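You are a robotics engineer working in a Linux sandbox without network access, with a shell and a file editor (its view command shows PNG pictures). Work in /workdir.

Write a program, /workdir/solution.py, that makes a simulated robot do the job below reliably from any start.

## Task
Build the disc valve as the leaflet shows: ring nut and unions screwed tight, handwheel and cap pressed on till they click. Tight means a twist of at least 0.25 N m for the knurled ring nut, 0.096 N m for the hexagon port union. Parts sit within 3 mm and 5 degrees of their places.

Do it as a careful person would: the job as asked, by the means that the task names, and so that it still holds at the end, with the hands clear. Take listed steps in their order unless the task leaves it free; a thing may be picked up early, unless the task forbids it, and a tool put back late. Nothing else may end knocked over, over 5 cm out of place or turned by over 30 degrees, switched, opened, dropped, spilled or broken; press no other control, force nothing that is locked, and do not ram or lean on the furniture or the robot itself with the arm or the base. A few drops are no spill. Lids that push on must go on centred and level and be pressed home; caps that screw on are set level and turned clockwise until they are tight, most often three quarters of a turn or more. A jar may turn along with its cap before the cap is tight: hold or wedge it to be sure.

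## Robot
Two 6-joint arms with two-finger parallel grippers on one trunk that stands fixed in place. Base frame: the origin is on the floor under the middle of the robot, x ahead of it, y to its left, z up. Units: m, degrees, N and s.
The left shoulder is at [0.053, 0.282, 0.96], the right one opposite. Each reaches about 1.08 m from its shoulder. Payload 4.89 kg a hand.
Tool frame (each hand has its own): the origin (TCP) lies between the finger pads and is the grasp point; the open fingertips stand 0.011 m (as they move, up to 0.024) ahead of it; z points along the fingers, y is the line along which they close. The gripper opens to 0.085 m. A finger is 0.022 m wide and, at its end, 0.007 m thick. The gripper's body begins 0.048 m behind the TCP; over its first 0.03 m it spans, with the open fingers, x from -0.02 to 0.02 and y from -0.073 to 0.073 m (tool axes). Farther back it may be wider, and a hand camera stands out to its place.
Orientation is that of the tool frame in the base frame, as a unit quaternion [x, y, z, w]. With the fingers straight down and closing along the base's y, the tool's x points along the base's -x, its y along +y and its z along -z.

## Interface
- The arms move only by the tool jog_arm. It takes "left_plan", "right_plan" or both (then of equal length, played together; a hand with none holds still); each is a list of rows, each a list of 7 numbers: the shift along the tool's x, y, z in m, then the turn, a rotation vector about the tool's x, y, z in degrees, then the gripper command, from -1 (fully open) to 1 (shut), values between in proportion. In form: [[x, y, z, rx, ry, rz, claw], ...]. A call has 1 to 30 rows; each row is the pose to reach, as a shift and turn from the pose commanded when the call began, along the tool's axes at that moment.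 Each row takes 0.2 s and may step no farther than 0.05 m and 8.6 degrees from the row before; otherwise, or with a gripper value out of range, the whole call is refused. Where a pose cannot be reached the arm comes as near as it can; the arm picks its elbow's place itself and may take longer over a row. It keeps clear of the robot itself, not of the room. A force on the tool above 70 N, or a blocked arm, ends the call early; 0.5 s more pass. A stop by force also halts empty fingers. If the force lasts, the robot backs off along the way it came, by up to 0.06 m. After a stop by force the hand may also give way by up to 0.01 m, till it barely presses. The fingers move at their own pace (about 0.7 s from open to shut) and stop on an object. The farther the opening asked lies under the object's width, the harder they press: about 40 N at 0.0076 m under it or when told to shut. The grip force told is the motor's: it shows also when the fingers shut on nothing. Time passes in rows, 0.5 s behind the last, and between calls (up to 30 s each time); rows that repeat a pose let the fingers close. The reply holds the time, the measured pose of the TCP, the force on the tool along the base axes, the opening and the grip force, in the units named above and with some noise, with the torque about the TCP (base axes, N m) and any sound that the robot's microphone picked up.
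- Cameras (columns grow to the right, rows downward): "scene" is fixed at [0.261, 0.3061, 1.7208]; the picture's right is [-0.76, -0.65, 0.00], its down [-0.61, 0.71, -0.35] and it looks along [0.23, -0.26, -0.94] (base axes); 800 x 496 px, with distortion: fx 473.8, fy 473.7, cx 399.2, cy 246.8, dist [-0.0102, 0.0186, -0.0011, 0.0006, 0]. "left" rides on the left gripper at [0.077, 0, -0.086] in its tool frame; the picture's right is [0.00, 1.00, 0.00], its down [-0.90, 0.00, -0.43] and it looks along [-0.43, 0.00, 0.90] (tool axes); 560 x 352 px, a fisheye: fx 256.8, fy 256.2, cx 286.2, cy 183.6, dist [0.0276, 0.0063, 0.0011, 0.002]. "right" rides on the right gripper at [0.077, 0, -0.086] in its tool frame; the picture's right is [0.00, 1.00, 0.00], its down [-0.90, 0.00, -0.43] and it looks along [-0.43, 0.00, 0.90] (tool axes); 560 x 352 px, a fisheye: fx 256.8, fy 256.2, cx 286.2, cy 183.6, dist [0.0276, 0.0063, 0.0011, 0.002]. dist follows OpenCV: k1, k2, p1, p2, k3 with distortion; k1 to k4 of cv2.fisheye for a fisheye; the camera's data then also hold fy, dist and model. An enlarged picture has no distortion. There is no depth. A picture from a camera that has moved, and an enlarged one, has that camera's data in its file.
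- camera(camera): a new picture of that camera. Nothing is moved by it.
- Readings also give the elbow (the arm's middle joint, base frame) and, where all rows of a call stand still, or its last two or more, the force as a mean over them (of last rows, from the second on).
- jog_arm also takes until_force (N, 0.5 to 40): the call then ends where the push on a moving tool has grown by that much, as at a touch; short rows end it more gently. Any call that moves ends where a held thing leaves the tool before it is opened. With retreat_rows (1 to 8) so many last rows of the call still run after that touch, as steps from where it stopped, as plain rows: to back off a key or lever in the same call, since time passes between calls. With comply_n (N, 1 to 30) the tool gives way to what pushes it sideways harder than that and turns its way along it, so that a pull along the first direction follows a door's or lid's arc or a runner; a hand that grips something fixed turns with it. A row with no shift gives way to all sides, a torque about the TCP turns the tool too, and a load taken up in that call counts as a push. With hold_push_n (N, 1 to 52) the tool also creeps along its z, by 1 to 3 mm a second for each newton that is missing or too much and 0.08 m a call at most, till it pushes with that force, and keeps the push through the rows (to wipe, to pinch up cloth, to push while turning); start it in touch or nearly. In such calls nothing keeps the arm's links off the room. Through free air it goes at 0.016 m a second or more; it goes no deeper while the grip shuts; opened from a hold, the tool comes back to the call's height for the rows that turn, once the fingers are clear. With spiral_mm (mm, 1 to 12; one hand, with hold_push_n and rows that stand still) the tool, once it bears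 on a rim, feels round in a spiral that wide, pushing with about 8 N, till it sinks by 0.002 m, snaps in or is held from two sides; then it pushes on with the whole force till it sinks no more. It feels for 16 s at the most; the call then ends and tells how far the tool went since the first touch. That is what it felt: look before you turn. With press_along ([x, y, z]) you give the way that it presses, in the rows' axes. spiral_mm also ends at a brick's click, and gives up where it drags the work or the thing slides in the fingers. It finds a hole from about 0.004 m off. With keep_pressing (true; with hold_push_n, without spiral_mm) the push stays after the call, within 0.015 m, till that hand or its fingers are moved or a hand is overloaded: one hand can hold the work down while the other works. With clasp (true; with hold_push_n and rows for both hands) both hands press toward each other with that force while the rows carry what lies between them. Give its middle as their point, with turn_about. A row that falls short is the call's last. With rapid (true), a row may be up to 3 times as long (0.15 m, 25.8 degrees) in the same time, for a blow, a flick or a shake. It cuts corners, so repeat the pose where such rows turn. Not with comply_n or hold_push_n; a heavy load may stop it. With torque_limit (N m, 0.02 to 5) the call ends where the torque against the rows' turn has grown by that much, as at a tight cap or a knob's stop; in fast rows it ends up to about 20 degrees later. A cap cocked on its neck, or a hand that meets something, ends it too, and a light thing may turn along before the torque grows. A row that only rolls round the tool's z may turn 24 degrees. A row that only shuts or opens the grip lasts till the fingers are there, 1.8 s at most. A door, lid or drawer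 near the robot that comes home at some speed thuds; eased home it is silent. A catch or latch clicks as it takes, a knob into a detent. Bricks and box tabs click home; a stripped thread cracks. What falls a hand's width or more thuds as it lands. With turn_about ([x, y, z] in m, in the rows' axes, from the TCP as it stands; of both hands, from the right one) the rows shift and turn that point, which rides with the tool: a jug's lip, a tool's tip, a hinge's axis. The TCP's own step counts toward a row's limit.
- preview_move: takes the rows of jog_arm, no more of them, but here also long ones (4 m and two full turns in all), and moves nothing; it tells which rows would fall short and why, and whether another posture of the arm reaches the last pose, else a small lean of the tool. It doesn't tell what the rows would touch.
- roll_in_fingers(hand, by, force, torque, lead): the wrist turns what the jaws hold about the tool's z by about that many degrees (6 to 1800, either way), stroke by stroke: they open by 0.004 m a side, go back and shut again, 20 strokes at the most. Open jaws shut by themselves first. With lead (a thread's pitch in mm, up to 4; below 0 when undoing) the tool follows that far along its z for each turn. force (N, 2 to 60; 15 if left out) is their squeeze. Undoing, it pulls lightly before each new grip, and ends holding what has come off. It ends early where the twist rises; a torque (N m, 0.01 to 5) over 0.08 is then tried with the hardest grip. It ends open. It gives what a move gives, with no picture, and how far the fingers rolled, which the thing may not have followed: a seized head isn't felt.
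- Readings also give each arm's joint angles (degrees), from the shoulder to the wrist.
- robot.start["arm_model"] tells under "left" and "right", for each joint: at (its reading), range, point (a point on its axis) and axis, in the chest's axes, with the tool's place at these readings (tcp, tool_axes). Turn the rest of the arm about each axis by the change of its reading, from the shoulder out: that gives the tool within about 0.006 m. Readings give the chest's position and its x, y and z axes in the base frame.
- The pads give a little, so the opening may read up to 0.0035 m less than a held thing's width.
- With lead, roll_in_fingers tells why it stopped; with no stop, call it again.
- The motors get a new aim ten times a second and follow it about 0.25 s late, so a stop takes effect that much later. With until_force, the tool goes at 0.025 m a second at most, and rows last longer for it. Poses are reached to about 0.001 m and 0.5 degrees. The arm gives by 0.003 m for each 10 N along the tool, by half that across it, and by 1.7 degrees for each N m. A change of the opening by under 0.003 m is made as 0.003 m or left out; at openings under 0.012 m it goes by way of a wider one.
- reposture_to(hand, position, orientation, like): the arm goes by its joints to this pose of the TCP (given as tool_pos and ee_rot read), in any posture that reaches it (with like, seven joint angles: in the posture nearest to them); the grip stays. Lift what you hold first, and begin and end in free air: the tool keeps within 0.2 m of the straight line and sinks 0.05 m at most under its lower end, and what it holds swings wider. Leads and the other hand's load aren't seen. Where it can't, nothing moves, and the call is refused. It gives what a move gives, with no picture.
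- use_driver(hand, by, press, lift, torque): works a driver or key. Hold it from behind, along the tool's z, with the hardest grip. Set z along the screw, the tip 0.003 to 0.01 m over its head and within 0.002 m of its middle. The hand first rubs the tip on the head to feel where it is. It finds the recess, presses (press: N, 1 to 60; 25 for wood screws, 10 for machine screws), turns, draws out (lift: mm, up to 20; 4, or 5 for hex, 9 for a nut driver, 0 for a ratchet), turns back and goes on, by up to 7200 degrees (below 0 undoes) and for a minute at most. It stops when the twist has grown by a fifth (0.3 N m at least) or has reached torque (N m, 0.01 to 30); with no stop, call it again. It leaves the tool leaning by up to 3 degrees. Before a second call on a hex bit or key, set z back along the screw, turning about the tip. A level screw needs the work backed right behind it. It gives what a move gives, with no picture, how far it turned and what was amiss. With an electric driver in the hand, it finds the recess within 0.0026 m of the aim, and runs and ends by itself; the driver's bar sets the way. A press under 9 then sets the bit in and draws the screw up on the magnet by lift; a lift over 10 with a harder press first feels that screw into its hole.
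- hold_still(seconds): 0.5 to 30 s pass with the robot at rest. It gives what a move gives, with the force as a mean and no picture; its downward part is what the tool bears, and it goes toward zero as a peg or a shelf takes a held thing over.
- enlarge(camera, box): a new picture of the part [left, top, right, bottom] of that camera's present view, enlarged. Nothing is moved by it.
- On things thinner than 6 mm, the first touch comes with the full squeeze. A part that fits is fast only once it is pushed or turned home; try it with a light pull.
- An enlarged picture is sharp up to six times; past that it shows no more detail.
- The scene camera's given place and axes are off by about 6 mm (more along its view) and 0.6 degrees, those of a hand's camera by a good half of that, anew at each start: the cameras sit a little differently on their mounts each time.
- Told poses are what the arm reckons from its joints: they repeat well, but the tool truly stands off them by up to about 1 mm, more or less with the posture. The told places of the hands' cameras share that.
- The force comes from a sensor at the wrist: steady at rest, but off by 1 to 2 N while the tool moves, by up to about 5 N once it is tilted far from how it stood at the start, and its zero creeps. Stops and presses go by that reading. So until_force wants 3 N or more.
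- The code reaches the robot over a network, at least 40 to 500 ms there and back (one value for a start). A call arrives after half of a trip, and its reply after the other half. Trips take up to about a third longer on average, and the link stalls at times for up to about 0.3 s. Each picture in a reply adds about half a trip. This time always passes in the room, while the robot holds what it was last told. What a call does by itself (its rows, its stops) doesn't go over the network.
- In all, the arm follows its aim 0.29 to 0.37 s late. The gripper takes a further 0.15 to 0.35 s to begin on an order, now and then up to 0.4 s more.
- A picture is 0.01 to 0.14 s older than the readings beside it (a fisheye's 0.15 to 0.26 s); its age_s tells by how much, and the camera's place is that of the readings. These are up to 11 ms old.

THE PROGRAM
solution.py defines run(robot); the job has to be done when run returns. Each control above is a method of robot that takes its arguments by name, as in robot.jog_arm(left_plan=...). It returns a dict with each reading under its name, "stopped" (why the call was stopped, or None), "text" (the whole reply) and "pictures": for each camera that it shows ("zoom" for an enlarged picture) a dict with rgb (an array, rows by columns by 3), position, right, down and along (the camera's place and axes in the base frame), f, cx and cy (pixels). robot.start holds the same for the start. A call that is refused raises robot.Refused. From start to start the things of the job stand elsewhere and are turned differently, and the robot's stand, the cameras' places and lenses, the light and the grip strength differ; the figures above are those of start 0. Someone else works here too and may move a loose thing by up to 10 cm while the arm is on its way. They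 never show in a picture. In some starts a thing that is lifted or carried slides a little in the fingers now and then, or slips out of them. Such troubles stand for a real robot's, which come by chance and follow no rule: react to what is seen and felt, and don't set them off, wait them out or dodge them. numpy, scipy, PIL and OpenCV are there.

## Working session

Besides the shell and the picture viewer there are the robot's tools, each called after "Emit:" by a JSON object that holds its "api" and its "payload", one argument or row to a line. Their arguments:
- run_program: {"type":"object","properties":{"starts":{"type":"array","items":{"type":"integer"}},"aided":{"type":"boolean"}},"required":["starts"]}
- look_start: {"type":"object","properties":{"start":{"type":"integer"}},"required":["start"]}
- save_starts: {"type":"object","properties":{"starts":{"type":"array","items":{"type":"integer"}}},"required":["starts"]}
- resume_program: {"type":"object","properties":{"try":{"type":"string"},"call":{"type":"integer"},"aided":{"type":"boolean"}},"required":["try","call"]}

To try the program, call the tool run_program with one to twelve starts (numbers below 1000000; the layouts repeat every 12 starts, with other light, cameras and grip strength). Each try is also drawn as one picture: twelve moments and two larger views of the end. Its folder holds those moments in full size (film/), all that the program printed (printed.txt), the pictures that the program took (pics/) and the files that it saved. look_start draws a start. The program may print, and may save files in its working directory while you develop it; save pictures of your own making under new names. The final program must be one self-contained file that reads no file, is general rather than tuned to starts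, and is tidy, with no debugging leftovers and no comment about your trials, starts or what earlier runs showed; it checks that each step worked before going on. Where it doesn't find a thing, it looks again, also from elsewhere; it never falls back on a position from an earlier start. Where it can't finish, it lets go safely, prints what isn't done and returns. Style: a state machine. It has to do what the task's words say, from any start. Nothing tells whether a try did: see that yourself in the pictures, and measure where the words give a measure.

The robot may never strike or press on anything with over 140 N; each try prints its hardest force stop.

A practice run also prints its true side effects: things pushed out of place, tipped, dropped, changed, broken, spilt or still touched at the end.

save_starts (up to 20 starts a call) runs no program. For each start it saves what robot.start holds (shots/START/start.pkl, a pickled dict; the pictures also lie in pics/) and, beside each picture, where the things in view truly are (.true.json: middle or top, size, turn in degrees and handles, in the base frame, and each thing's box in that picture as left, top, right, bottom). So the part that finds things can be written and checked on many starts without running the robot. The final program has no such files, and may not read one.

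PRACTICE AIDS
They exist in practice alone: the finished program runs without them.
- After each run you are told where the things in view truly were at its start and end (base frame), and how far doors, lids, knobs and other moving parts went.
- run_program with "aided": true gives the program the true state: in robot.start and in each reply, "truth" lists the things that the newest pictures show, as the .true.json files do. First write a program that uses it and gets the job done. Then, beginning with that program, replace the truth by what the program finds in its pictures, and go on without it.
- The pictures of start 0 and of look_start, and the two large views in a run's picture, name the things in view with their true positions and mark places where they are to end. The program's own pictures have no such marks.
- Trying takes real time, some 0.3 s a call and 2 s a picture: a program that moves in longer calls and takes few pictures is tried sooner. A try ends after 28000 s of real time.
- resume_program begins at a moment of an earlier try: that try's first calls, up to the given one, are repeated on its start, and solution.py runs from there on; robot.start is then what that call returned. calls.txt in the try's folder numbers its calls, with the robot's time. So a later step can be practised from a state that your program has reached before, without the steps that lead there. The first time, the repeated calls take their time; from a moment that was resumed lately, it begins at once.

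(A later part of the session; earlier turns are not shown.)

View /workdir/runs/030_start68/film.png

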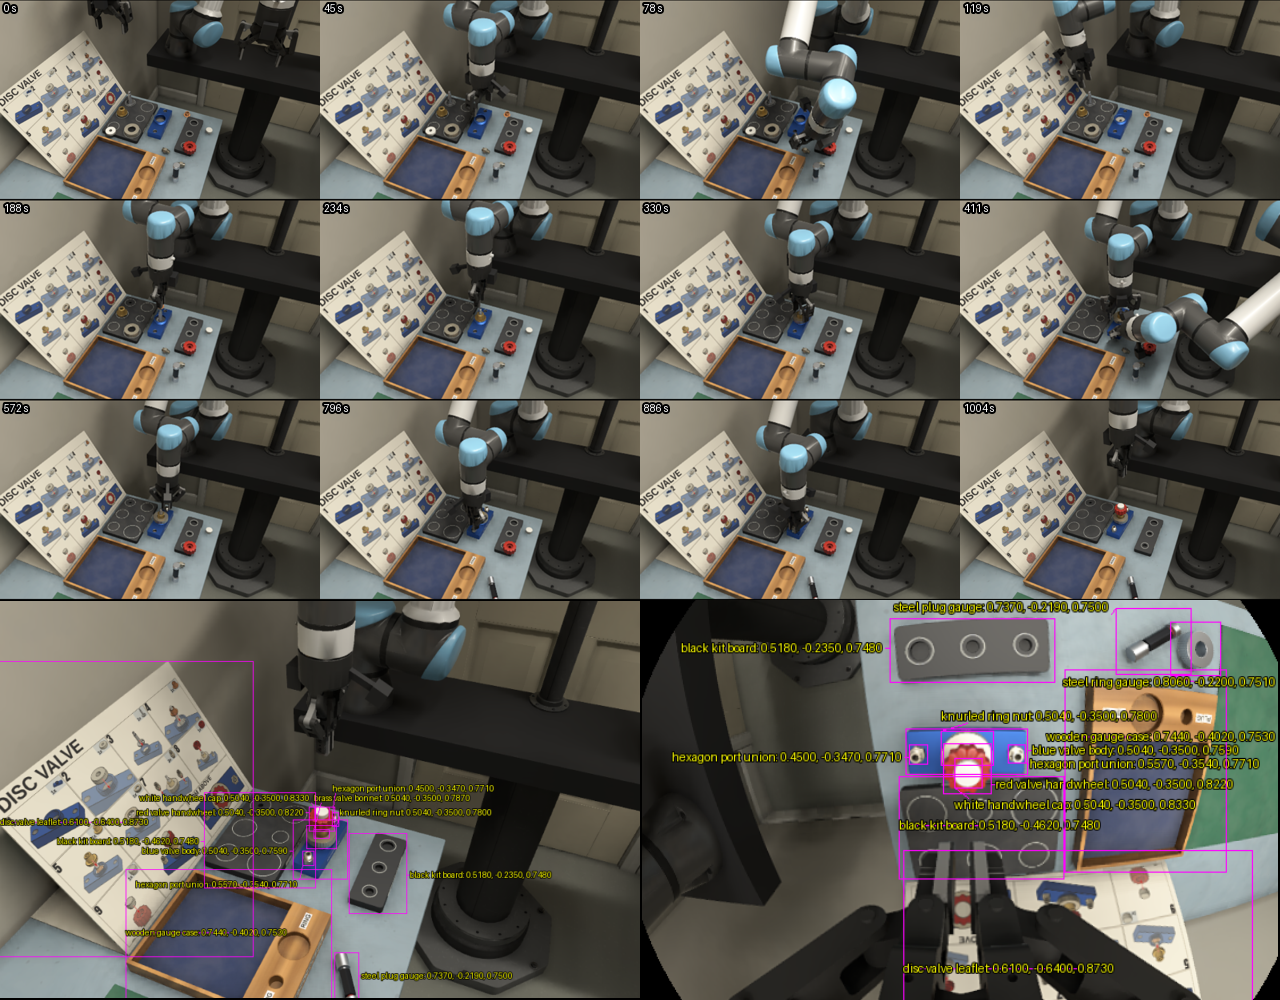

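```bash
cd /workdir; cat src/a_base.py src/b_kin.py src/e_parts.py src/f_hand.py
```

```text
"""Builds the disc valve of the leaflet. One hand finds and fits the parts; the other steadies the body."""
import collections
import dataclasses
import functools
import itertools
import math
import re

import cv2
import numpy as np
from scipy import ndimage, optimize
from scipy.spatial.transform import Rotation

MM = 0.001
UP = np.array([0.0, 0.0, 1.0])


class Trouble(Exception):
    """A step did not go as planned; the state machine decides what follows."""


def require(condition, complaint):
    if not condition:
        raise Trouble(complaint)


# ---------------------------------------------------------------- geometry

def unit(v):
    v = np.asarray(v, float)
    return v / np.maximum(np.linalg.norm(v, axis=-1, keepdims=True), 1e-12)


def norm(v):
    return float(np.linalg.norm(v))


def angle(a, b):
    """Degrees between two directions."""
    return math.degrees(math.acos(np.clip(unit(a) @ unit(b), -1, 1)))


def heading(v):
    return math.degrees(math.atan2(v[1], v[0]))


def level(degrees):
    """The horizontal unit vector with this heading."""
    return np.array([math.cos(math.radians(degrees)), math.sin(math.radians(degrees)), 0.0])


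def wrap(degrees, period=360.0):
    return (degrees + period / 2) % period - period / 2


def turn(axis, degrees):
    return Rotation.from_rotvec(unit(axis) * degrees, degrees=True).as_matrix()


def turn_onto(a, b):
    """The shortest rotation that takes direction a to direction b."""
    axis = np.cross(a, b)
    if norm(axis) < 1e-9:
        axis = np.cross(a, [1.0, 0.3, 0.1])
    return turn(axis, angle(a, b))


def tipped(axis, tilt):
    """The direction that leans the same way as the axis, but by this tilt from the vertical."""
    return math.cos(math.radians(tilt)) * UP + math.sin(math.radians(tilt)) * level(heading(axis))


def tool_axes(yaw, lean=0.0):
    """Fingers down and camera facing the heading yaw; a positive lean raises the fingers that way."""
    return turn(UP, yaw) @ turn([0, 1, 0], -lean) @ np.diag([-1.0, 1.0, -1.0])


class Pose:
    """A rigid frame: axes R (columns) and origin p."""

    def __init__(self, R=None, p=None):
        self.R = np.eye(3) if R is None else np.array(R, float)
        self.p = np.zeros(3) if p is None else np.array(p, float)

    def __matmul__(self, other):
        if isinstance(other, Pose):
            return Pose(self.R @ other.R, self.R @ other.p + self.p)
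        return np.asarray(other, float) @ self.R.T + self.p

    @property
    def inv(self):
        return Pose(self.R.T, -self.R.T @ self.p)

    @property
    def z(self):
        return self.R[:, 2]

    def shifted(self, by):
        return Pose(self.R, self.p + by)

    def at_height(self, z):
        return Pose(self.R, [*self.p[:2], z])

    def turned(self, R, about):
        return Pose(R @ self.R, about + R @ (self.p - about))

    def nudged(self, step):
        """Shifted by step[:3] and turned about its origin by the rotation vector step[3:] (radians)."""
        return Pose(Rotation.from_rotvec(step[3:]).as_matrix() @ self.R, self.p + step[:3])

    def gap(self, other):
        """Distance and angle (degrees) to another pose."""
        return norm(other.p - self.p), math.degrees(Rotation.from_matrix(self.R.T @ other.R).magnitude())

    def line_to(self, other, step, step_degrees, laps=0):
        """Poses on the straight way to another pose, that one included, with extra laps about z."""
        local = self.R.T @ other.R
        swing = turn_onto(UP, local[:, 2])
        roll = heading((swing.T @ local)[:, 0]) + 360 * laps
        swing = Rotation.from_matrix(swing).as_rotvec(degrees=True)
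        count = max(1, math.ceil(norm(other.p - self.p) / step),
                    math.ceil(math.hypot(norm(swing), roll) / step_degrees))
        shares = np.arange(1, count + 1) / count
        turns = (Rotation.from_rotvec(np.outer(shares, swing), degrees=True)
                 * Rotation.from_rotvec(np.outer(shares, UP * roll), degrees=True)).as_matrix()
        return [Pose(self.R @ R, self.p + s * (other.p - self.p)) for s, R in zip(shares, turns)]


# ---------------------------------------------------------------- the robot's shape

def signed_angle(a, b, axis):
    """Degrees from a to b about the axis; a and b are square to it."""
    return np.degrees(np.arctan2(np.sum(np.cross(a, b) * axis, -1), np.sum(a * b, -1)))


class Linkage:
    """Closed-form inverse kinematics of one arm, in the posture that it has at the start."""

    UPPER_ARM = 8  # so many of the link spheres make up the upper arm

    def __init__(self, start, side):
        model = start["arm_model"][side]
        used = [k for k, axis in enumerate(model["axis"]) if norm(axis) > 0.5]
        chest = Pose(np.array(start["chest axes"]).T, start["chest position"])
        self.used = used
        self.home = np.array(model["at"])[used]
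        self.limits = np.array(model["range"])[used]
        self.axes = unit(np.array(model["axis"])[used] @ chest.R.T)
        self.points = chest @ np.array(model["point"])[used]
        tool = chest @ Pose(np.array(model["tool_axes"]).T, model["tcp"])
        a, p = self.axes, self.points
        wrist = p[5] + a[5] * ((p[4] - p[5]) @ a[5])
        self.tool_length = (tool.p - wrist) @ tool.z
        self.roll_sign = np.sign(a[5] @ tool.z)
        self.roll_home = signed_angle(a[4], tool.R[:, 0], a[5])
        self.wrist_link = (wrist - p[4]) @ a[4]
        self.wrist_sign = np.sign(a[4] @ np.cross(a[1], tool.z))
        self.bend_home = signed_angle(a[1], tool.z, a[4])
        self.offsets = (p[[1, 2, 4]] - p[0]) @ a[1]
        flat = lambda v: v - a[1] * (v @ a[1])
        self.upper, self.fore = flat(p[2] - p[1]), flat(p[3] - p[2])

    def solve(self, poses):
        """Joint angles, margin to the limits (degrees; below 0: out of reach) and link spheres."""
        a, base = self.axes, self.points[0]
        tcp, R = np.array([q.p for q in poses]), np.array([q.R for q in poses])
        z = R[:, :, 2]
        wrist = tcp - self.tool_length * z
        radial = np.hypot(*(wrist - base)[:, :2].T)
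        bearing = (np.arctan2(*(wrist - base)[:, 1::-1].T)
                   - np.arcsin(np.clip(self.offsets[2] / radial, -1, 1)))
        ahead = np.stack([np.cos(bearing), np.sin(bearing), 0 * bearing], 1)
        side = np.cross(UP, ahead)
        fifth = self.wrist_sign * unit(np.cross(side, z))
        knuckle = wrist - self.wrist_link * fifth
        x, height = np.sum((knuckle - base) * ahead, 1), (knuckle - base)[:, 2]
        span, l1, l2 = np.hypot(x, height), norm(self.upper), norm(self.fore)
        spread = np.arccos(np.clip((span ** 2 + l1 ** 2 - l2 ** 2) / (2 * span * l1), -1, 1))
        fold = np.arccos(np.clip((span ** 2 - l1 ** 2 - l2 ** 2) / (2 * l1 * l2), -1, 1))
        pitch = np.arctan2(x, height) - spread
        along = lambda t: np.sin(t)[:, None] * ahead + np.cos(t)[:, None] * UP
        upper, fore = l1 * along(pitch), l2 * along(pitch + fold)
        flip = np.sign(a[3] @ a[1])
        change = np.stack([
            signed_angle(a[1], side, a[0]),
            signed_angle(UP, upper, side) - signed_angle(UP, self.upper, a[1]),
            np.degrees(fold) - signed_angle(self.upper, self.fore, a[1]),
            flip * (signed_angle(fore, fifth, side) - signed_angle(self.fore, a[4], a[1])),
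            signed_angle(side, z, fifth) - self.bend_home,
            signed_angle(fifth, R[:, :, 0], self.roll_sign * z) - self.roll_home], 1)
        middle = self.limits.mean(1)
        joints = middle + wrap(self.home + change - middle)
        margin = np.minimum(joints - self.limits[:, 0], self.limits[:, 1] - joints).min(1)
        straight = np.degrees(np.arcsin(np.clip(np.linalg.norm(np.cross(side, z), axis=1), 0, 1)))
        margin = np.minimum.reduce([margin, straight - 12, np.degrees(fold) - 15,
                                    500 * (radial - abs(self.offsets[2]) - 0.05)])
        shoulder = base + self.offsets[0] * side
        elbow = base + self.offsets[1] * side + upper
        outward = -np.sign(self.offsets[2]) * side
        links = [(shoulder, shoulder + upper, 0.062, self.UPPER_ARM), (shoulder + upper, elbow, 0.068, 3),
                 (elbow, elbow + fore, 0.048, 10), (elbow + fore + 0.02 * outward, knuckle, 0.05, 4),
                 (knuckle - 0.02 * np.sign(self.wrist_link) * fifth, wrist, 0.05, 4),
                 (wrist - 0.02 * z, wrist + 0.07 * z, 0.046, 4)]
        centres = np.stack([p + s * (q - p) for p, q, _, n in links for s in np.linspace(0, 1, n)], 1)
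        radii = np.concatenate([[r] * n for _, _, r, n in links])
        return joints, margin, centres, radii



# ---------------------------------------------------------------- the kit

@dataclasses.dataclass(frozen=True, eq=False)
class Kind:
    """A sort of thing on the bench. Lengths are in mm.

    tint tells from a pixel's lightness, warmth and greenness, each compared with the black kit
    boards, whether it may belong to such a thing. sure is the least score that counts as seen.
    """

    name: str
    shape: object
    tint: object = None
    sure: float = 0.4
    lying: float = 90.0  # the tilt at which it lies on its side
    steady: float = 24.0  # the tilt from which it safely drops onto its foot
    hold: tuple = ()  # its width where the fingers take it from above, and their tips' height on it
    bands: tuple = ()  # (width, from height, to height) where it can be pinched from the side
    entry: float = 0.0  # its foot's height above the bench where it meets the valve,
    let_go: float = 0.0  # where the fingers have to leave it,
    home: float = 0.0  # and where it belongs
    pitch: float = 0.0  # of its thread
    wrench: tuple = ()  # like hold, for the last twist
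    twist: float = 0.0  # the torque (N m) that it gets then
    press: tuple = ()  # the opening of the fingers that push it home, and their force in N


def white(light, warm, green):
    return (light > 0.5) & (warm < 0.3) & (abs(green) < 0.08)


def nickel(light, warm, green):
    return (abs(green) < 0.09) & (warm < 0.45) & ((light > 0.65) | (light + 3 * warm > 0.15))


LEAFLET = Kind("leaflet", Leaflet(), sure=0.33)
BODY = Kind("valve body", Body())
CASE = Kind("gauge case", Case(), sure=0.45)
LARGE_BOARD = Kind("large board", Slab(200, 138, 16, holes=((68, 38.3, 5.5),), rings=(
    (-68, 38.3, 20.5), (0, 38.3, 23), (68, 38.3, 20.5), (-66, -34.7, 29.6), (3, -34.7, 15.5), (69, -34.7, 24.5))))
SMALL_BOARD = Kind("small board", Slab(164, 60, 16, holes=((-56, 0, 7), (0, 0, 7), (56, 0, 10.5)),
                                       rings=((-56, 0, 12.5), (0, 0, 12.5), (56, 0, 14.5))))
RING_GAUGE = Kind("ring gauge", Turned([(10, 0), (24, 0), (24, 21), (23, 22), (10.6, 22), (10, 21.4)]), white)
PLUG_GAUGE = Kind("plug gauge", Turned([(0, 0), (10, 0), (10, 23), (8.5, 24), (8.5, 70), (10, 70), (10, 79),
                                        (9, 80), (0, 80)]), sure=0.33)
SEAT = Kind("seat", Turned([(6, 0), (17, 0), (18, 1), (18, 9), (17, 10), (6, 10), (5.2, 9.2), (5.2, 0.8)]),
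            white, hold=(36, 4.5), bands=((36, 1, 9),), entry=38, let_go=34.3, home=16, press=(0, 8))
SPINDLE = Kind("spindle", Turned([(0, 0), (4, 0), (5, 1), (5, 8), (17.4, 8), (18, 8.6), (18, 11.4), (17.4, 12),
                                  (6, 12), (6, 53.1), (5.1, 54), (4.5, 54), (4.5, 65), (3.5, 66), (0, 66)]),
               lambda light, warm, green: (light > 0.12) & (warm < 0.3) & (abs(green) < 0.08), sure=0.38,
               lying=106, steady=-1, hold=(12, 40), bands=((12, 34, 50), (36, 8.6, 11.4)),
               entry=38, let_go=18, home=18, press=(0, 8))
BEARING = Kind("bearing", Turned([(7.2, 0), (12.6, 0), (13, 0.4), (13, 1.6), (12.6, 2), (8.5, 2), (8.5, 13.2),
                                  (7.7, 14), (6.7, 14), (6.2, 13.5), (6.2, 1)]),
               lambda light, warm, green: (warm > 0.12) & (abs(green) < 0.12), sure=0.35, lying=112,
               hold=(17, 4), bands=((17, 6, 13), (26, 0.4, 1.6)), entry=84, let_go=35, home=30)
BONNET = Kind("bonnet", Turned([(9.7, 0), (17, 0), (18, 1), (18, 5), (20.1, 5), (20.5, 5.4), (20.5, 8.6),
                                (20.1, 9), (12, 9), (12, 28.2), (11.2, 29), (6.75, 29), (6.25, 28.5), (6.25, 13),
                                (8.7, 13), (8.7, 1)]),
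              lambda light, warm, green: (green > 0.07) & (warm > 0.05), lying=114,
              hold=(24, 12), bands=((24, 19, 28), (41, 5.4, 8.6)), entry=84, let_go=33, home=33, press=(15, 10))
NUT = Kind("ring nut", Turned([(23.9, 0), (26.15, 0), (26.8, 0.8), (26.8, 13.4), (26.15, 14.2), (14.15, 14.2),
                               (13.35, 13.4), (13.35, 10), (23.1, 10), (23.1, 0.8)], smooth=(2, 3)),
           nickel, hold=(53.6, 3), bands=((53.6, 1, 13),), entry=84, let_go=37.5, home=33,
           pitch=1.5, wrench=(53.6, 3), twist=0.37)
UNION = Kind("port union", Union(), nickel, sure=0.22, steady=0, hold=(12.6, 19), bands=((19.6, 7.7, 16.3),),
             entry=24, let_go=22.4, home=17, pitch=1.337, wrench=(17, 10), twist=0.16)
HANDWHEEL = Kind("handwheel", Handwheel(), lambda light, warm, green: green < -0.17,
                 hold=(42.5, 6), bands=((43, 1, 18),), entry=84, let_go=73.2, home=72, press=(8, 33))
CAP = Kind("cap", Turned([(0, 0), (9.2, 0), (10, 0.8), (10, 5.8), (12, 5.8), (12, 13.9), (11, 15.1), (0, 15.1)]),
           white, hold=(24, 7), bands=((24, 6, 14), (20, 1, 5)), entry=91, let_go=87.5, home=86.5, press=(6, 17))

WALL = Slab(4000, 100, 3000)
BOARDS = (LARGE_BOARD, SMALL_BOARD)
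SUPPORTS = (BODY, CASE, *BOARDS)
FIXTURES = (LEAFLET, *SUPPORTS)
SMALL_THINGS = (HANDWHEEL, BONNET, RING_GAUGE, NUT, SEAT, SPINDLE, BEARING, PLUG_GAUGE, CAP, UNION, UNION)
STEPS = ((SEAT, 0), (SPINDLE, 0), (BEARING, 0), (BONNET, 0), (NUT, 0),
         (UNION, -Body.PORT), (UNION, Body.PORT), (HANDWHEEL, 0), (CAP, 0))


# ---------------------------------------------------------------- one arm with its gripper and camera

def camera_of(picture):
    axes = np.stack([picture["right"], picture["down"], picture["along"]], 1)
    return Pose(Rotation.from_matrix(axes).as_matrix(), picture["position"])


class Hand:
    """Turns poses into rows for one arm, and keeps its latest readings."""

    WIDEST = 0.085

    def __init__(self, robot, side):
        self.robot, self.side = robot, side
        self.linkage = Linkage(robot.start, side)
        self.clicks = self.knocks = 0
        self.note(robot.start)
        self.lens = robot.start["pictures"][side]
        self.told_mount = self.mount = self.pose.inv @ camera_of(self.lens)
        self.claw = -1.0
        self.idle_force, self.idle_torque = self.force, self.torque
        self.load = self.held = None  # the shape in the fingers, and its pose in the tool frame

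    def note(self, reply):
        side = self.side
        self.pose = Pose(Rotation.from_quat(reply[side + "_ee_rot"]).as_matrix(), reply[side + "_tool_pos"])
        self.opening = reply[side + "_opening"]
        self.force = np.array(reply.get(side + "_mean force", reply[side + "_contact_force"]))
        self.torque = np.array(reply[side + "_wrist_torque"])
        self.stopped = reply.get("stopped")
        self.knocks += bool(re.search(r"passed its limit|blocked", self.stopped or ""))
        self.clicks += bool(re.search(r"heard:.*(snap|click)", reply.get("text", "")))

    @property
    def yaw(self):
        return heading(self.pose.R[:, 1]) - 90

    def play(self, poses, **options):
        """Runs through the poses, a row each; tells whether the arm got to the end unstopped."""
        base = self.pose
        for first in range(0, len(poses), 30):
            steps = [base.inv @ pose for pose in poses[first:first + 30]]
            rows = [[*step.p.tolist(), *Rotation.from_matrix(step.R).as_rotvec(degrees=True).tolist(), self.claw]
                    for step in steps]
            self.note(self.robot.jog_arm(**{self.side + "_plan": rows}, **options))
            base = base @ steps[-1]
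            distance, degrees = base.gap(self.pose)
            if self.stopped or distance > 20 * MM or degrees > 10:
                return False
        return "hold_push_n" in options or (distance < 5 * MM and degrees < 3)

    def way_to(self, goal, step, start=None):
        """Poses straight to the goal, rolling the way that keeps the wrist within its range."""
        start = start or self.pose
        for laps in (0, 1, -1):
            poses = start.line_to(goal, step, 8.0, laps)
            if np.abs(np.diff(self.linkage.solve([start] + poses)[0], axis=0)).max() < 45:
                return poses
        return None

    def glide(self, goal, step=0.02, rest=0, **options):
        poses = self.way_to(goal, step)
        return poses is not None and self.play(poses + [goal] * rest, **options)

    def rise(self, by):
        """Goes straight up; where the hand has pressed, that takes more than one try."""
        goal = self.pose.shifted(by * UP)
        return any(self.glide(goal, 10 * MM) for _ in range(3))

    def feel_towards(self, goal, force):
        """Creeps to the goal; tells whether it touched something on the way."""
        return not self.glide(goal, 3 * MM, until_force=force)

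    def rolls(self, degrees, step):
        """Poses that roll the tool clockwise about its own axis."""
        count = max(1, math.ceil(abs(degrees) / step))
        return [self.pose @ Pose(turn(UP, degrees * (k + 1) / count)) for k in range(count)]

    def grip(self, opening):
        claw = float(np.clip(1 - 2 * opening / self.WIDEST, -1, 1))
        if abs(claw - self.claw) > 1e-3:
            self.claw = claw
            self.play([self.pose])

    def let_go(self, opening):
        self.grip(opening)
        self.load = self.held = None

    def carrying(self, goal, R):
        """The tool pose, turned as little from R as may be, that has the load's axis and middle at the goal's."""
        R = turn_onto(R @ self.held.z, goal.z) @ R
        return Pose(R, goal @ self.load.middle - R @ (self.held @ self.load.middle))

    def bear_down(self, force, **options):
        """Pushes down with this force, yielding to what pushes the fingers aside; tells whether it bears."""
        for share in (0.5, 1, 1):
            aside = 0.15 * MM * (self.force - self.idle_force) * [1, 1, 0] * (share > 0.5)
            self.play([self.pose.shifted(aside)] * 7, hold_push_n=share * force,
                      press_along=(-self.pose.R[2]).tolist(), **options)
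        return (self.force - self.idle_force)[2] > 0.6 * force

    def rest(self):
        self.note(self.robot.hold_still(seconds=0.5))

    def tare(self, count=1):
        """Notes what the wrist's sensor reads in free air, as the mean of so many readings."""
        readings = []
        for _ in range(count):
            self.rest()
            readings.append((self.force, self.torque))
        self.idle_force, self.idle_torque = np.mean(readings, axis=0)

    @property
    def twist(self):
        """The clockwise torque that the upright hand exerts."""
        return (self.torque - self.idle_torque)[2]

    def twist_to(self, torque, **options):
        """Turns clockwise in small steps until three readings show that torque; tells whether they about do."""
        twists = [0.0] * 3
        while len(twists) < 30 and sorted(twists)[-3] < torque:
            step = 5.5 * torque if twists[-1] < torque else 0.2
            require(self.play(self.rolls(step, step) * 4, **options), "the hand was stopped in turning")
            twists.append(self.twist)
        return sorted(twists)[-3] > 0.87 * torque

    def snap(self, point, radius):
        """An enlarged picture of the ball round the point."""
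        frame, camera = np.array(self.lens["rgb"].shape[1::-1]), self.pose @ self.mount
        half = self.lens["f"] * math.atan(radius / norm(point - camera.p))
        half = int(np.clip(half, frame[0] / 14, frame[1] / 2))
        middle = np.clip(np.round(to_pixels(self.lens, camera.inv @ point)), half, frame - half).astype(int)
        box = [*(middle - half).tolist(), *(middle + half).tolist()]
        picture = self.robot.enlarge(camera=self.side, box=box)["pictures"]["zoom"]
        self.pose = Pose(camera_of(picture).R @ self.told_mount.R.T, self.pose.p)
        return picture

    def blockers(self):
        load = [(self.load, self.pose @ self.held)] if self.load else []
        return [(gripper(self.opening), self.pose), *load]

    def view(self, point, radius):
        picture = self.snap(point, radius)
        return View(picture["rgb"], picture["f"], (picture["cx"], picture["cy"]), self.pose @ self.mount,
                    self.blockers())

    def map_view(self, point, reach, pixel_size):
        """A view straight down on the square round the point; a fine one is made of four pictures."""
        if 2 * reach / pixel_size < 600:
            pictures = [self.snap(point, reach)]
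        else:
            pictures = [self.snap(point + 0.62 * reach * level(self.yaw + 45 + 90 * k), 0.53 * reach)
                        for k in range(4)]
        view = overhead(pictures, self.pose @ self.mount, point, reach, pixel_size)
        view.blockers = self.blockers()
        return view

    def viewpoint(self, point, yaw, lean, distance):
        """The tool pose that has the point in the middle of the picture."""
        camera = Pose(tool_axes(yaw, lean)) @ self.mount
        return Pose(tool_axes(yaw, lean), point - distance * camera.z - camera.p)

    def lookout(self, point, yaw, aside=0.0):
        """The tool pose from which the camera overlooks the bench round the point."""
        eye = point + 0.54 * UP + 0.03 * level(yaw) + aside * level(yaw + 90)
        return Pose(tool_axes(yaw, -10), eye - tool_axes(yaw, -10) @ self.mount.p)

    def yaw_for_wrist(self, point, degrees):
        """The yaw at which the upright tool has its wrist that far clockwise of the middle of its range."""
        yaws = np.arange(0, 360, 2.0)
        wrist = self.linkage.solve([Pose(tool_axes(yaw), point) for yaw in yaws])[0][:, 5]
        return yaws[np.abs(self.linkage.roll_sign * (wrist - self.linkage.limits[5].mean()) - degrees).argmin()]

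    def parked(self, swing):
        """The tool pose with the arm drawn straight back from how it began, and swung outwards by so many degrees."""
        base = self.linkage.points[0]
        yaw = heading(self.linkage.axes[1]) - 90 + np.sign(base[1]) * swing
        return Pose(tool_axes(yaw), base + 0.27 * level(yaw) + self.linkage.offsets[2] * level(yaw + 90) + 0.23 * UP)
```

```bash
cd /workdir; cat src/h_plan.py
```

```text
# ---------------------------------------------------------------- planning grasps and moves

@dataclasses.dataclass
class Grasp:
    """A tool pose at which the fingers shut on that width, and how the hand gets there."""

    tool: Pose
    width: float
    opening: float = 0.0
    hover: Pose = None


def fan(step):
    """Angles round the circle, the smallest first."""
    return sorted(np.arange(-180, 180, step), key=abs)


class Planner:
    """Finds poses and routes that the arm reaches and that keep clear of all known things."""

    HOVER = 36 * MM
    STEEPEST = 57

    def __init__(self, hand, bench, other, tools):
        """Plans for one hand, while the other hand may be at any of these tool poses."""
        self.hand, self.bench = hand, bench
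        self.caution = 0.0  # room that the arm's links keep on top of the usual
        self.tried = []  # tool poses of grasps that are not to be made again
        _, _, links, radii = other.linkage.solve(tools)
        x, _, z = other.linkage.points[0]
        self.robot = [(Slab(230, 1100, (z - 0.15) / MM), Pose(None, [x, 0, 0]))]
        radii[:Linkage.UPPER_ARM] += 22 * MM
        self.robot += [(Balls(centres, radii), Pose()) for centres in links]
        self.robot += [(gripper(other.opening), tool) for tool in tools]

    def reaches(self, tools, solids, in_passing=False):
        """Which of the poses the arm gets to with its links in free air; in passing it needs less to spare."""
        _, margin, centres, radii = self.hand.linkage.solve(tools)
        moving = slice(Linkage.UPPER_ARM, None)
        room = self.bench.room(centres[:, moving], solids + self.robot + self.bench.walls, 0.13) - radii[moving]
        degrees, distance = (1, 6 * MM) if in_passing else (5, 12 * MM + self.caution)
        return (margin > degrees) & (room.min(1) > distance)

    def room(self, tool, opening, solids):
        """The least room that the gripper has at this pose."""
        model = gripper(opening)
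        return (self.bench.room(tool @ model.skin, solids + self.robot + self.bench.walls) - model.margins).min()

    def is_free(self, tools, solids, margin, in_passing=False):
        """Whether the hand as it is, with its load, has that much room at all these poses."""
        hand = self.hand
        return self.reaches(tools, solids, in_passing).all() and all(
            self.room(tool, hand.opening, solids) > margin
            and (not hand.load or self.bench.room((tool @ hand.held) @ hand.load.skin, solids).min() > margin)
            for tool in tools)

    def route(self, goal):
        """Rows to the goal: straight if that is free, else up, across and down, as low as may be; or None."""
        hand, start, solids = self.hand, self.hand.pose, self.bench.solids()
        step = 22 * MM if hand.load else 35 * MM
        lowest = self.bench.top + (90 * MM if norm((goal.p - start.p)[:2]) > 40 * MM else 0)
        highest = max(start.p[2], goal.p[2], lowest)
        legs = [(start, goal)] if min(start.p[2], goal.p[2]) > lowest else []
        legs += [(start.at_height(highest + rise), goal.at_height(highest + rise))
                 for rise in (0, 0.015, 0.03, 0.05, 0.08, 0.12, 0.18, 0.26)]
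        for first, last in legs:
            samples = hand.way_to(last, 12 * MM, first)
            if samples and self.is_free([first] + samples, solids, 10 * MM, in_passing=True):
                up = start.line_to(first, 15 * MM, 8) + [first] if start.gap(first)[0] > MM else []
                down = [last] + last.line_to(goal, 15 * MM, 8) if last.gap(goal)[0] > MM else []
                return up + hand.way_to(last, step, first) + down + [goal] * 2
        return None

    def viewpoint(self, point, lean, distance, yaw, *but):
        """A free pose with a clear sight of the point, as like the one asked for as may be."""
        hand, solids = self.hand, self.bench.solids()
        marks = point + np.array([15 * MM * UP + 12 * MM * level(90 * k) for k in range(4)])
        for farther, share, change in itertools.product((0, 0.04, 0.1), (1, 0.5), fan(30)):
            tool = hand.viewpoint(point, yaw + change, share * lean, distance + farther)
            if (self.is_free([tool], solids, 14 * MM)
                    and in_sight(marks, (tool @ hand.mount).p, self.bench.solids(*but)).all()):
                return tool
        raise Trouble("there is no place to look from")

    def lookout(self, point, yaw, aside):
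        """A free pose from which to overlook the bench round the point."""
        for change in fan(30):
            tool = self.hand.lookout(point, yaw + change, aside)
            if self.is_free([tool], self.bench.solids(), 14 * MM):
                return tool
        raise Trouble("there is no place to overlook the bench from")

    def sweep(self, point, opening):
        """The yaw from which the upright tool can roll farthest clockwise at this point, and how far."""
        bench, first = self.bench, self.hand.yaw_for_wrist(point, -150)
        others = bench.solids(bench.body, *bench.fitted)
        tools = [Pose(tool_axes(first - degrees), point) for degrees in range(0, 301, 10)]
        runs, count = ndimage.label(self.reaches(tools, others)
                                    & [self.room(tool, opening, others) > 0 for tool in tools])
        require(count, "there is no room to turn the hand")
        longest = np.flatnonzero(runs == np.bincount(runs)[1:].argmax() + 1)
        return first - 10.0 * longest[0], 10.0 * (longest[-1] - longest[0])

    def uprights(self, point, yaws, opening, *but):
        """The upright tool at this point, at those of the yaws that leave room to roll on a little."""
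        solids, found = self.bench.solids(*but), []
        for yaw in yaws:
            tools = [Pose(tool_axes(yaw - degrees), point) for degrees in (0, 20, 40, 60)]
            wrist = self.hand.linkage.solve(tools)[0][:, 5]
            if (self.reaches(tools, solids).all() and np.ptp(wrist) < 90
                    and min(self.room(tool, opening, solids) for tool in tools[:2]) > 0):
                found.append(tools[0])
        require(found, "there is no room for the fingers")
        return found

    def steadying(self):
        """Rows that bring the shut fingertips, leaning outwards, to 8 mm over an end of the body; or None."""
        body, solids = self.bench.body.pose, self.bench.solids()
        for lean, change, end, side, facing in itertools.product((45, 55, 35), (0, 25, -25, 50, -50), *[(1, -1)] * 3):
            R = tool_axes(heading(facing * end * body.R[:, 0]) + change, -facing * lean)
            tip = np.array([-facing * 11 * MM, 0, tip_reach(0)])
            hover = Pose(R, body @ (np.array([52 * end, 14 * side, 32]) * MM) - R @ tip)
            entry = hover.shifted(0.03 * UP - 0.07 * hover.z)
            last = entry.line_to(hover, 10 * MM, 8)
            if self.is_free([hover.shifted(-4 * MM * UP)], solids, 2 * MM) and self.is_free(last, solids, 4 * MM):
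                way = self.route(entry)
                if way and self.is_free(way, solids, 8 * MM, in_passing=True):
                    return way + last + [hover] * 2
        return None

    def approach(self, grasp, thing, pose):
        """Completes the grasp with an opening and a hover pose, or gives None if it cannot be made."""
        others, itself, tool = self.bench.solids(thing), [(thing.shape, pose)], grasp.tool
        shut = gripper(grasp.width + 1 * MM)
        if (any(np.less(tool.gap(tried), (3 * MM, 7)).all() for tried in self.tried)
                or self.room(tool, grasp.width, others) < 0.6 * MM
                or thing.shape.distance((pose.inv @ tool) @ shut.skin).min() < -0.5 * MM):
            return None
        for play, back in itertools.product((14, 10, 7, 5), (UP, -tool.z)):
            opening = grasp.width + play * MM
            way = [tool.shifted(share * self.HOVER * back) for share in (0, 0.15, 0.35, 0.6, 1)]
            if (all(self.room(at, opening, others + itself) > 0.8 * MM for at in way)
                    and self.reaches(way + [tool.shifted(0.08 * UP)], others).all()):
                return Grasp(tool, grasp.width, opening, way[-1])
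        return None

    def grasp_from_above(self, thing, pose):
        """The roomiest grasp along the thing's axis: the one by which it is fitted."""
        if angle(pose.z, UP) > 50:
            return None
        width, tips = (size * MM for size in thing.kind.hold)
        first = heading(pose.R[:, 0]) + 15
        yaws = sorted(first + np.arange(0, 360, 30 if thing.kind is HANDWHEEL else 15),
                      key=lambda yaw: abs(wrap(yaw - self.hand.yaw)))
        found = []
        for yaw in yaws:
            tool = Pose(turn_onto(UP, pose.z) @ tool_axes(yaw), pose @ ((tips + tip_reach(width)) * UP))
            if grasp := self.approach(Grasp(tool, width), thing, pose):
                spare = self.room(tool, grasp.opening + 4 * MM, self.bench.solids(thing))
                found.append((min(spare, 2 * MM) + grasp.opening - width, grasp))
                if found[-1][0] > 15.5 * MM:
                    break
        return max(found, key=lambda pair: pair[0], default=(0, None))[1]

    def pinches(self, thing, pose):
        """Grasps across the thing or from end to end, each with how well the pads bear on it (mm)."""
        spread, frames = np.linspace(-1, 1, 5)[:, None], []
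        standing = abs(pose.z[2]) > 0.94
        for yaw in np.arange(0, 360, 22.5) if standing else heading(pose.z) + np.array([0, 180]):
            for lean in (-55, -45, -35, -20, 0, 20, 35, 45, 55) if standing else range(-55, 56, 5):
                R = tool_axes(yaw, lean)
                R = turn_onto(R[:, 1], R[:, 1] - pose.z * (pose.z @ R[:, 1])) @ R
                frames += [(R, width, (low + high) / 2, spread * (high - low) / 2 * pose.z @ R)
                           for width, low, high in thing.kind.bands]
        for along in (pose.z, -pose.z) if abs(pose.z[2]) < 0.5 else ():
            R, height = tool_axes(heading(along) - 90), thing.shape.height / MM
            frames.append((turn_onto(R[:, 1], along) @ R, height, height / 2, spread * [5, 0, 0]))
        for R, width, height, line in frames:
            for aside, depth in itertools.product(np.arange(-12, 13, 1.5), (1, 2, 3, 4, 5.5, 7, 10)):
                inset = np.minimum(depth - line[:, 2], 11 - np.abs(aside + line[:, 0]))
                place = np.array([aside * MM, 0, tip_reach(width * MM) - depth * MM])
                yield (np.clip(inset, 0, 6).mean(),
                       Grasp(Pose(R, pose @ (height * MM * UP) - R @ place), width * MM))

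    def turnings(self, thing, pose, tilts):
        """Grasps that can bring the thing to one of the tilts on level ground, the surest first.

        With each comes the thing's orientation there.
        """
        found, known = [], {}
        foot = (pose @ thing.shape.skin)[:, 2].min()
        for bearing, grasp in self.pinches(thing, pose):
            R, key = grasp.tool.R, (grasp.tool.R.tobytes(), grasp.width)
            if key not in known:
                known[key] = self.droop(R, grasp.width), []
                for tilt, sign in itertools.product(tilts, (1, -1)):
                    swing = turn_onto(pose.z, turn(R[:, 1] * [1, 1, 0], sign * tilt) @ UP)
                    if angle(swing @ R[:, 2], -UP) < self.STEEPEST and (tilt or sign > 0):
                        droop = max(self.droop(swing @ R, grasp.width + play) for play in (0, 12 * MM))
                        low = (thing.shape.skin @ (swing @ pose.R)[2]).min() + droop
                        known[key][1].append((tilt, swing, low))
            droop, swings = known[key]
            for tilt, swing, low in swings:
                spare = min(grasp.tool.p[2] - droop - max(self.bench.top, foot - 16 * MM),
                            swing[2] @ (grasp.tool.p - pose.p) - low)
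                if bearing > 1.0 and spare > 0.9 * MM:
                    steep = max(angle(R[:, 2], -UP), angle(swing @ R[:, 2], -UP))
                    merit = bearing + min(spare / MM, 2) / 2 - 0.03 * steep - 0.08 * abs(tilt - tilts[0])
                    found.append((merit, grasp, swing @ pose.R))
        return [entry[1:] for entry in sorted(found, key=lambda entry: -entry[0])]

    @staticmethod
    def droop(R, opening):
        """How far the gripper reaches below its TCP."""
        return (gripper(opening).margins - gripper(opening).skin @ R[2]).max()

    def clutches(self, thing, pose):
        """Grasps on whatever the fingers can get at of the thing, those with the squarest bearing first."""
        cell, middle, others = 1.5 * MM, pose @ thing.shape.middle, self.bench.solids(thing)
        points, half, found = pose @ thing.shape.surface - middle, math.ceil(thing.shape.size / cell) + 5, []
        corners = np.array([[x, y, z] for x in (-11, 0, 11) for y, z in ((2.5, 0), (10, 0), (17, -6.5), (17, -25))])

        def under_pads(heights, inset):
            """The greatest of the heights that a pad covers, for each place of its tip, sparing so many cells."""
            widened = ndimage.maximum_filter1d(heights, 15 - 2 * inset, axis=-2)
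            return np.maximum.accumulate(np.roll(widened, inset, -1), -1)

        for yaw, lean, cant in itertools.product(range(0, 360, 15), (0, 22, -22, 45, -45), (0, 20, -20, 40, -40)):
            R = tool_axes(yaw, lean) @ turn([1, 0, 0], cant)
            x, y, z = (points @ R).T
            sides = np.full((2, 2 * half + 1, 2 * half + 1), -1.0)
            for side, heights in zip(sides, (y, -y)):
                np.maximum.at(side, tuple(np.round([x / cell, z / cell]).astype(int) + half), heights)
            front, back = under_pads(sides, 0)
            opposed = ndimage.maximum_filter(sides, (1, 3, 3)).sum(0)
            misfits = np.array([front + back - under_pads(opposed, inset) for inset in (3, 4, 5)])
            columns, rows = np.nonzero((front + back > 1.5 * MM) & (misfits[0] < 4 * MM))
            widths = (front + back)[columns, rows]
            tips = np.column_stack([(columns - half) * cell, (front - back)[columns, rows] / 2, (rows - half) * cell])
            finger = corners * MM + widths[:, None, None] * [0, 0.5, 0]
            fingers = (tips[:, None] + np.hstack([finger, finger * [1, -1, 1]])) @ R.T + middle
            room = self.bench.room(fingers, others, 3 * MM).min(1)
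            merit = (room - np.clip(misfits[:, columns, rows], 0, 5 * MM).mean(0) - 0.05 * np.abs(tips[:, 0])
                     - 0.03 * MM * (abs(lean) + 2 * abs(cant)))
            for k in [k for k in np.argsort(-merit) if room[k] > 0.8 * MM][:2]:
                tool = Pose(R, middle + R @ (tips[k] - tip_reach(widths[k]) * UP))
                found.append((merit[k], Grasp(tool, widths[k])))
        grasps = (self.approach(grasp, thing, pose) for _, grasp in sorted(found, key=lambda pair: -pair[0]))
        return filter(None, grasps)

    def open_spots(self, thing, near):
        """Level places with room round them, the best for a thing that is now near that point first."""
        bench, size = self.bench, thing.shape.size
        line = np.arange(-0.26, 0.26, 8 * MM)
        grid = np.stack(np.meshgrid(line, line, [0]), -1).reshape(-1, 3) + [*bench.body.pose.p[:2], bench.top]
        grounds = [(grid[[bench.inland(point) > 15 * MM for point in grid]], None)]
        for board in (t for t in bench.loose if t.pose and t.kind in BOARDS):
            points = grid + board.shape.height * UP
            sunk = board.pose.inv @ (points - 8 * MM * UP)
            ring = [0 * UP] + [0.6 * size * level(45 * k) for k in range(8)]
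            grounds.append((points[np.all([board.shape.distance(sunk + out) < -4 * MM for out in ring], 0)], board))
        rated, doubtful = [], [(kind.shape, pose) for kind, pose in bench.decoys]
        for points, board in grounds:
            room = bench.room(points + 8 * MM * UP, bench.solids(thing, board) + doubtful, 0.06, floor=False)
            merit = np.minimum(room, size + 30 * MM) - 0.12 * np.linalg.norm(points - near, axis=1)
            rated += zip(merit[room > size + 6 * MM], points[room > size + 6 * MM])
        spots = []
        for _, point in sorted(rated, key=lambda pair: -pair[0]):
            if len(spots) < 14 and all(norm(point - other) > 30 * MM for other in spots):
                spots.append(point)
        return spots

    def settings(self, thing, R, held, width, spots):
        """Poses on the spots, turned from R about the vertical, at which the hand can leave the thing."""
        others, shape = self.bench.solids(thing), thing.shape
        for spot in spots:
            x, y, _ = R @ shape.middle
            first = Pose(R, spot - [x, y, (shape.skin @ R[2]).min()])
            poses = [first.turned(turn(UP, change), spot) for change in fan(20)]
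            tools = [pose @ held.inv for pose in poses]
            able = self.reaches(tools, others) & self.reaches([tool.shifted(0.08 * UP) for tool in tools], others)
            for pose, tool in itertools.compress(zip(poses, tools), able):
                if (self.room(tool, width + 12 * MM, others) > 0.5 * MM
                        and self.room(tool.shifted(3 * MM * UP), width + 18 * MM, others) > 3 * MM):
                    yield pose

    def able_turnings(self, thing, pose, tilts, most):
        """Those turnings whose grasps can be made, at most two for each width and orientation of the tool."""
        made = collections.Counter()
        for grasp, R in self.turnings(thing, pose, tilts):
            key = grasp.tool.R.tobytes(), grasp.width
            if made.total() < most and made[key] < 2:
                if grasp := self.approach(grasp, thing, pose):
                    made[key] += 1
                    yield grasp, R

    def righting(self, thing, pose, most=8):
        """A grasp, and the pose to set the thing down in so that it ends upright; or None."""
        tilts = [tilt for tilt in (0, 12, 24) if tilt <= thing.kind.steady]
        spots = self.open_spots(thing, pose.p)
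        for grasp, R in self.able_turnings(thing, pose, tilts, most):
            settings = self.settings(thing, R, grasp.tool.inv @ pose, grasp.width, spots)
            for rest in itertools.islice(settings, 20):
                stood = Pose(None, [*rest.p[:2], (rest @ thing.shape.skin)[:, 2].min()])
                if self.grasp_from_above(thing, stood):
                    return grasp, rest
        return None

    def fitting(self, kind, site, held, width, yaw):
        """The tool pose, near that yaw, that has the held thing upright at the site; or None."""
        solids = self.bench.solids()
        for change in fan(15):
            R = turn_onto(tool_axes(yaw + change) @ held.z, UP) @ tool_axes(yaw + change)
            tool = Pose(R, site - R @ held.p)
            way = [tool.shifted(height * MM * UP) for height in (kind.let_go, kind.entry + 12)]
            if self.reaches(way, solids).all() and self.room(way[0], width + 5 * MM, solids) > -1.5 * MM:
                return tool
        return None

    def headway(self, thing, pose, site, most):
        """A grasp that fits the thing or rights it, and where to set it down in that case; or None."""
        if grasp := self.grasp_from_above(thing, pose):
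            return grasp, None
        if thing.kind.steady >= 0:
            return self.righting(thing, pose, most)
        for grasp, _ in self.able_turnings(thing, pose, [0], 3 * most):
            if self.fitting(thing.kind, site, grasp.tool.inv @ pose, grasp.width, self.hand.yaw):
                return grasp, None
        return None

    def plan(self, thing, site):
        """The next grasp on the thing, and where to set it down; None there means: fit it.

        A thing that allows no headway is laid on its side where it does. Failing that it is moved into
        the open, about as it lies.
        """
        pose = thing.pose
        if plan := self.headway(thing, pose, site, 8):
            return plan
        spots, fallback = self.open_spots(thing, pose.p), None
        for grasp, R in self.able_turnings(thing, pose, [thing.kind.lying], 3):
            for spot in spots[:6]:
                settings = self.settings(thing, R, grasp.tool.inv @ pose, grasp.width, [spot])
                for rest in itertools.islice(settings, 0, None, 3):
                    fallback = fallback or (grasp, rest)
                    if self.headway(thing, rest, site, 2):
                        return grasp, rest
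        if fallback:
            return fallback
        tilt = min((0, thing.kind.lying, 180), key=lambda tilt: abs(tilt - angle(pose.z, UP)))
        settled = turn_onto(pose.z, tipped(pose.z, tilt)) @ pose.R
        for grasp in itertools.islice(self.clutches(thing, pose), 12):
            for R in (settled, pose.R):
                for rest in self.settings(thing, R, grasp.tool.inv @ pose, grasp.width, spots[:8]):
                    return grasp, rest
        self.tried.clear()
        raise Trouble(f"the {thing.kind.name} cannot be grasped where it lies")
```

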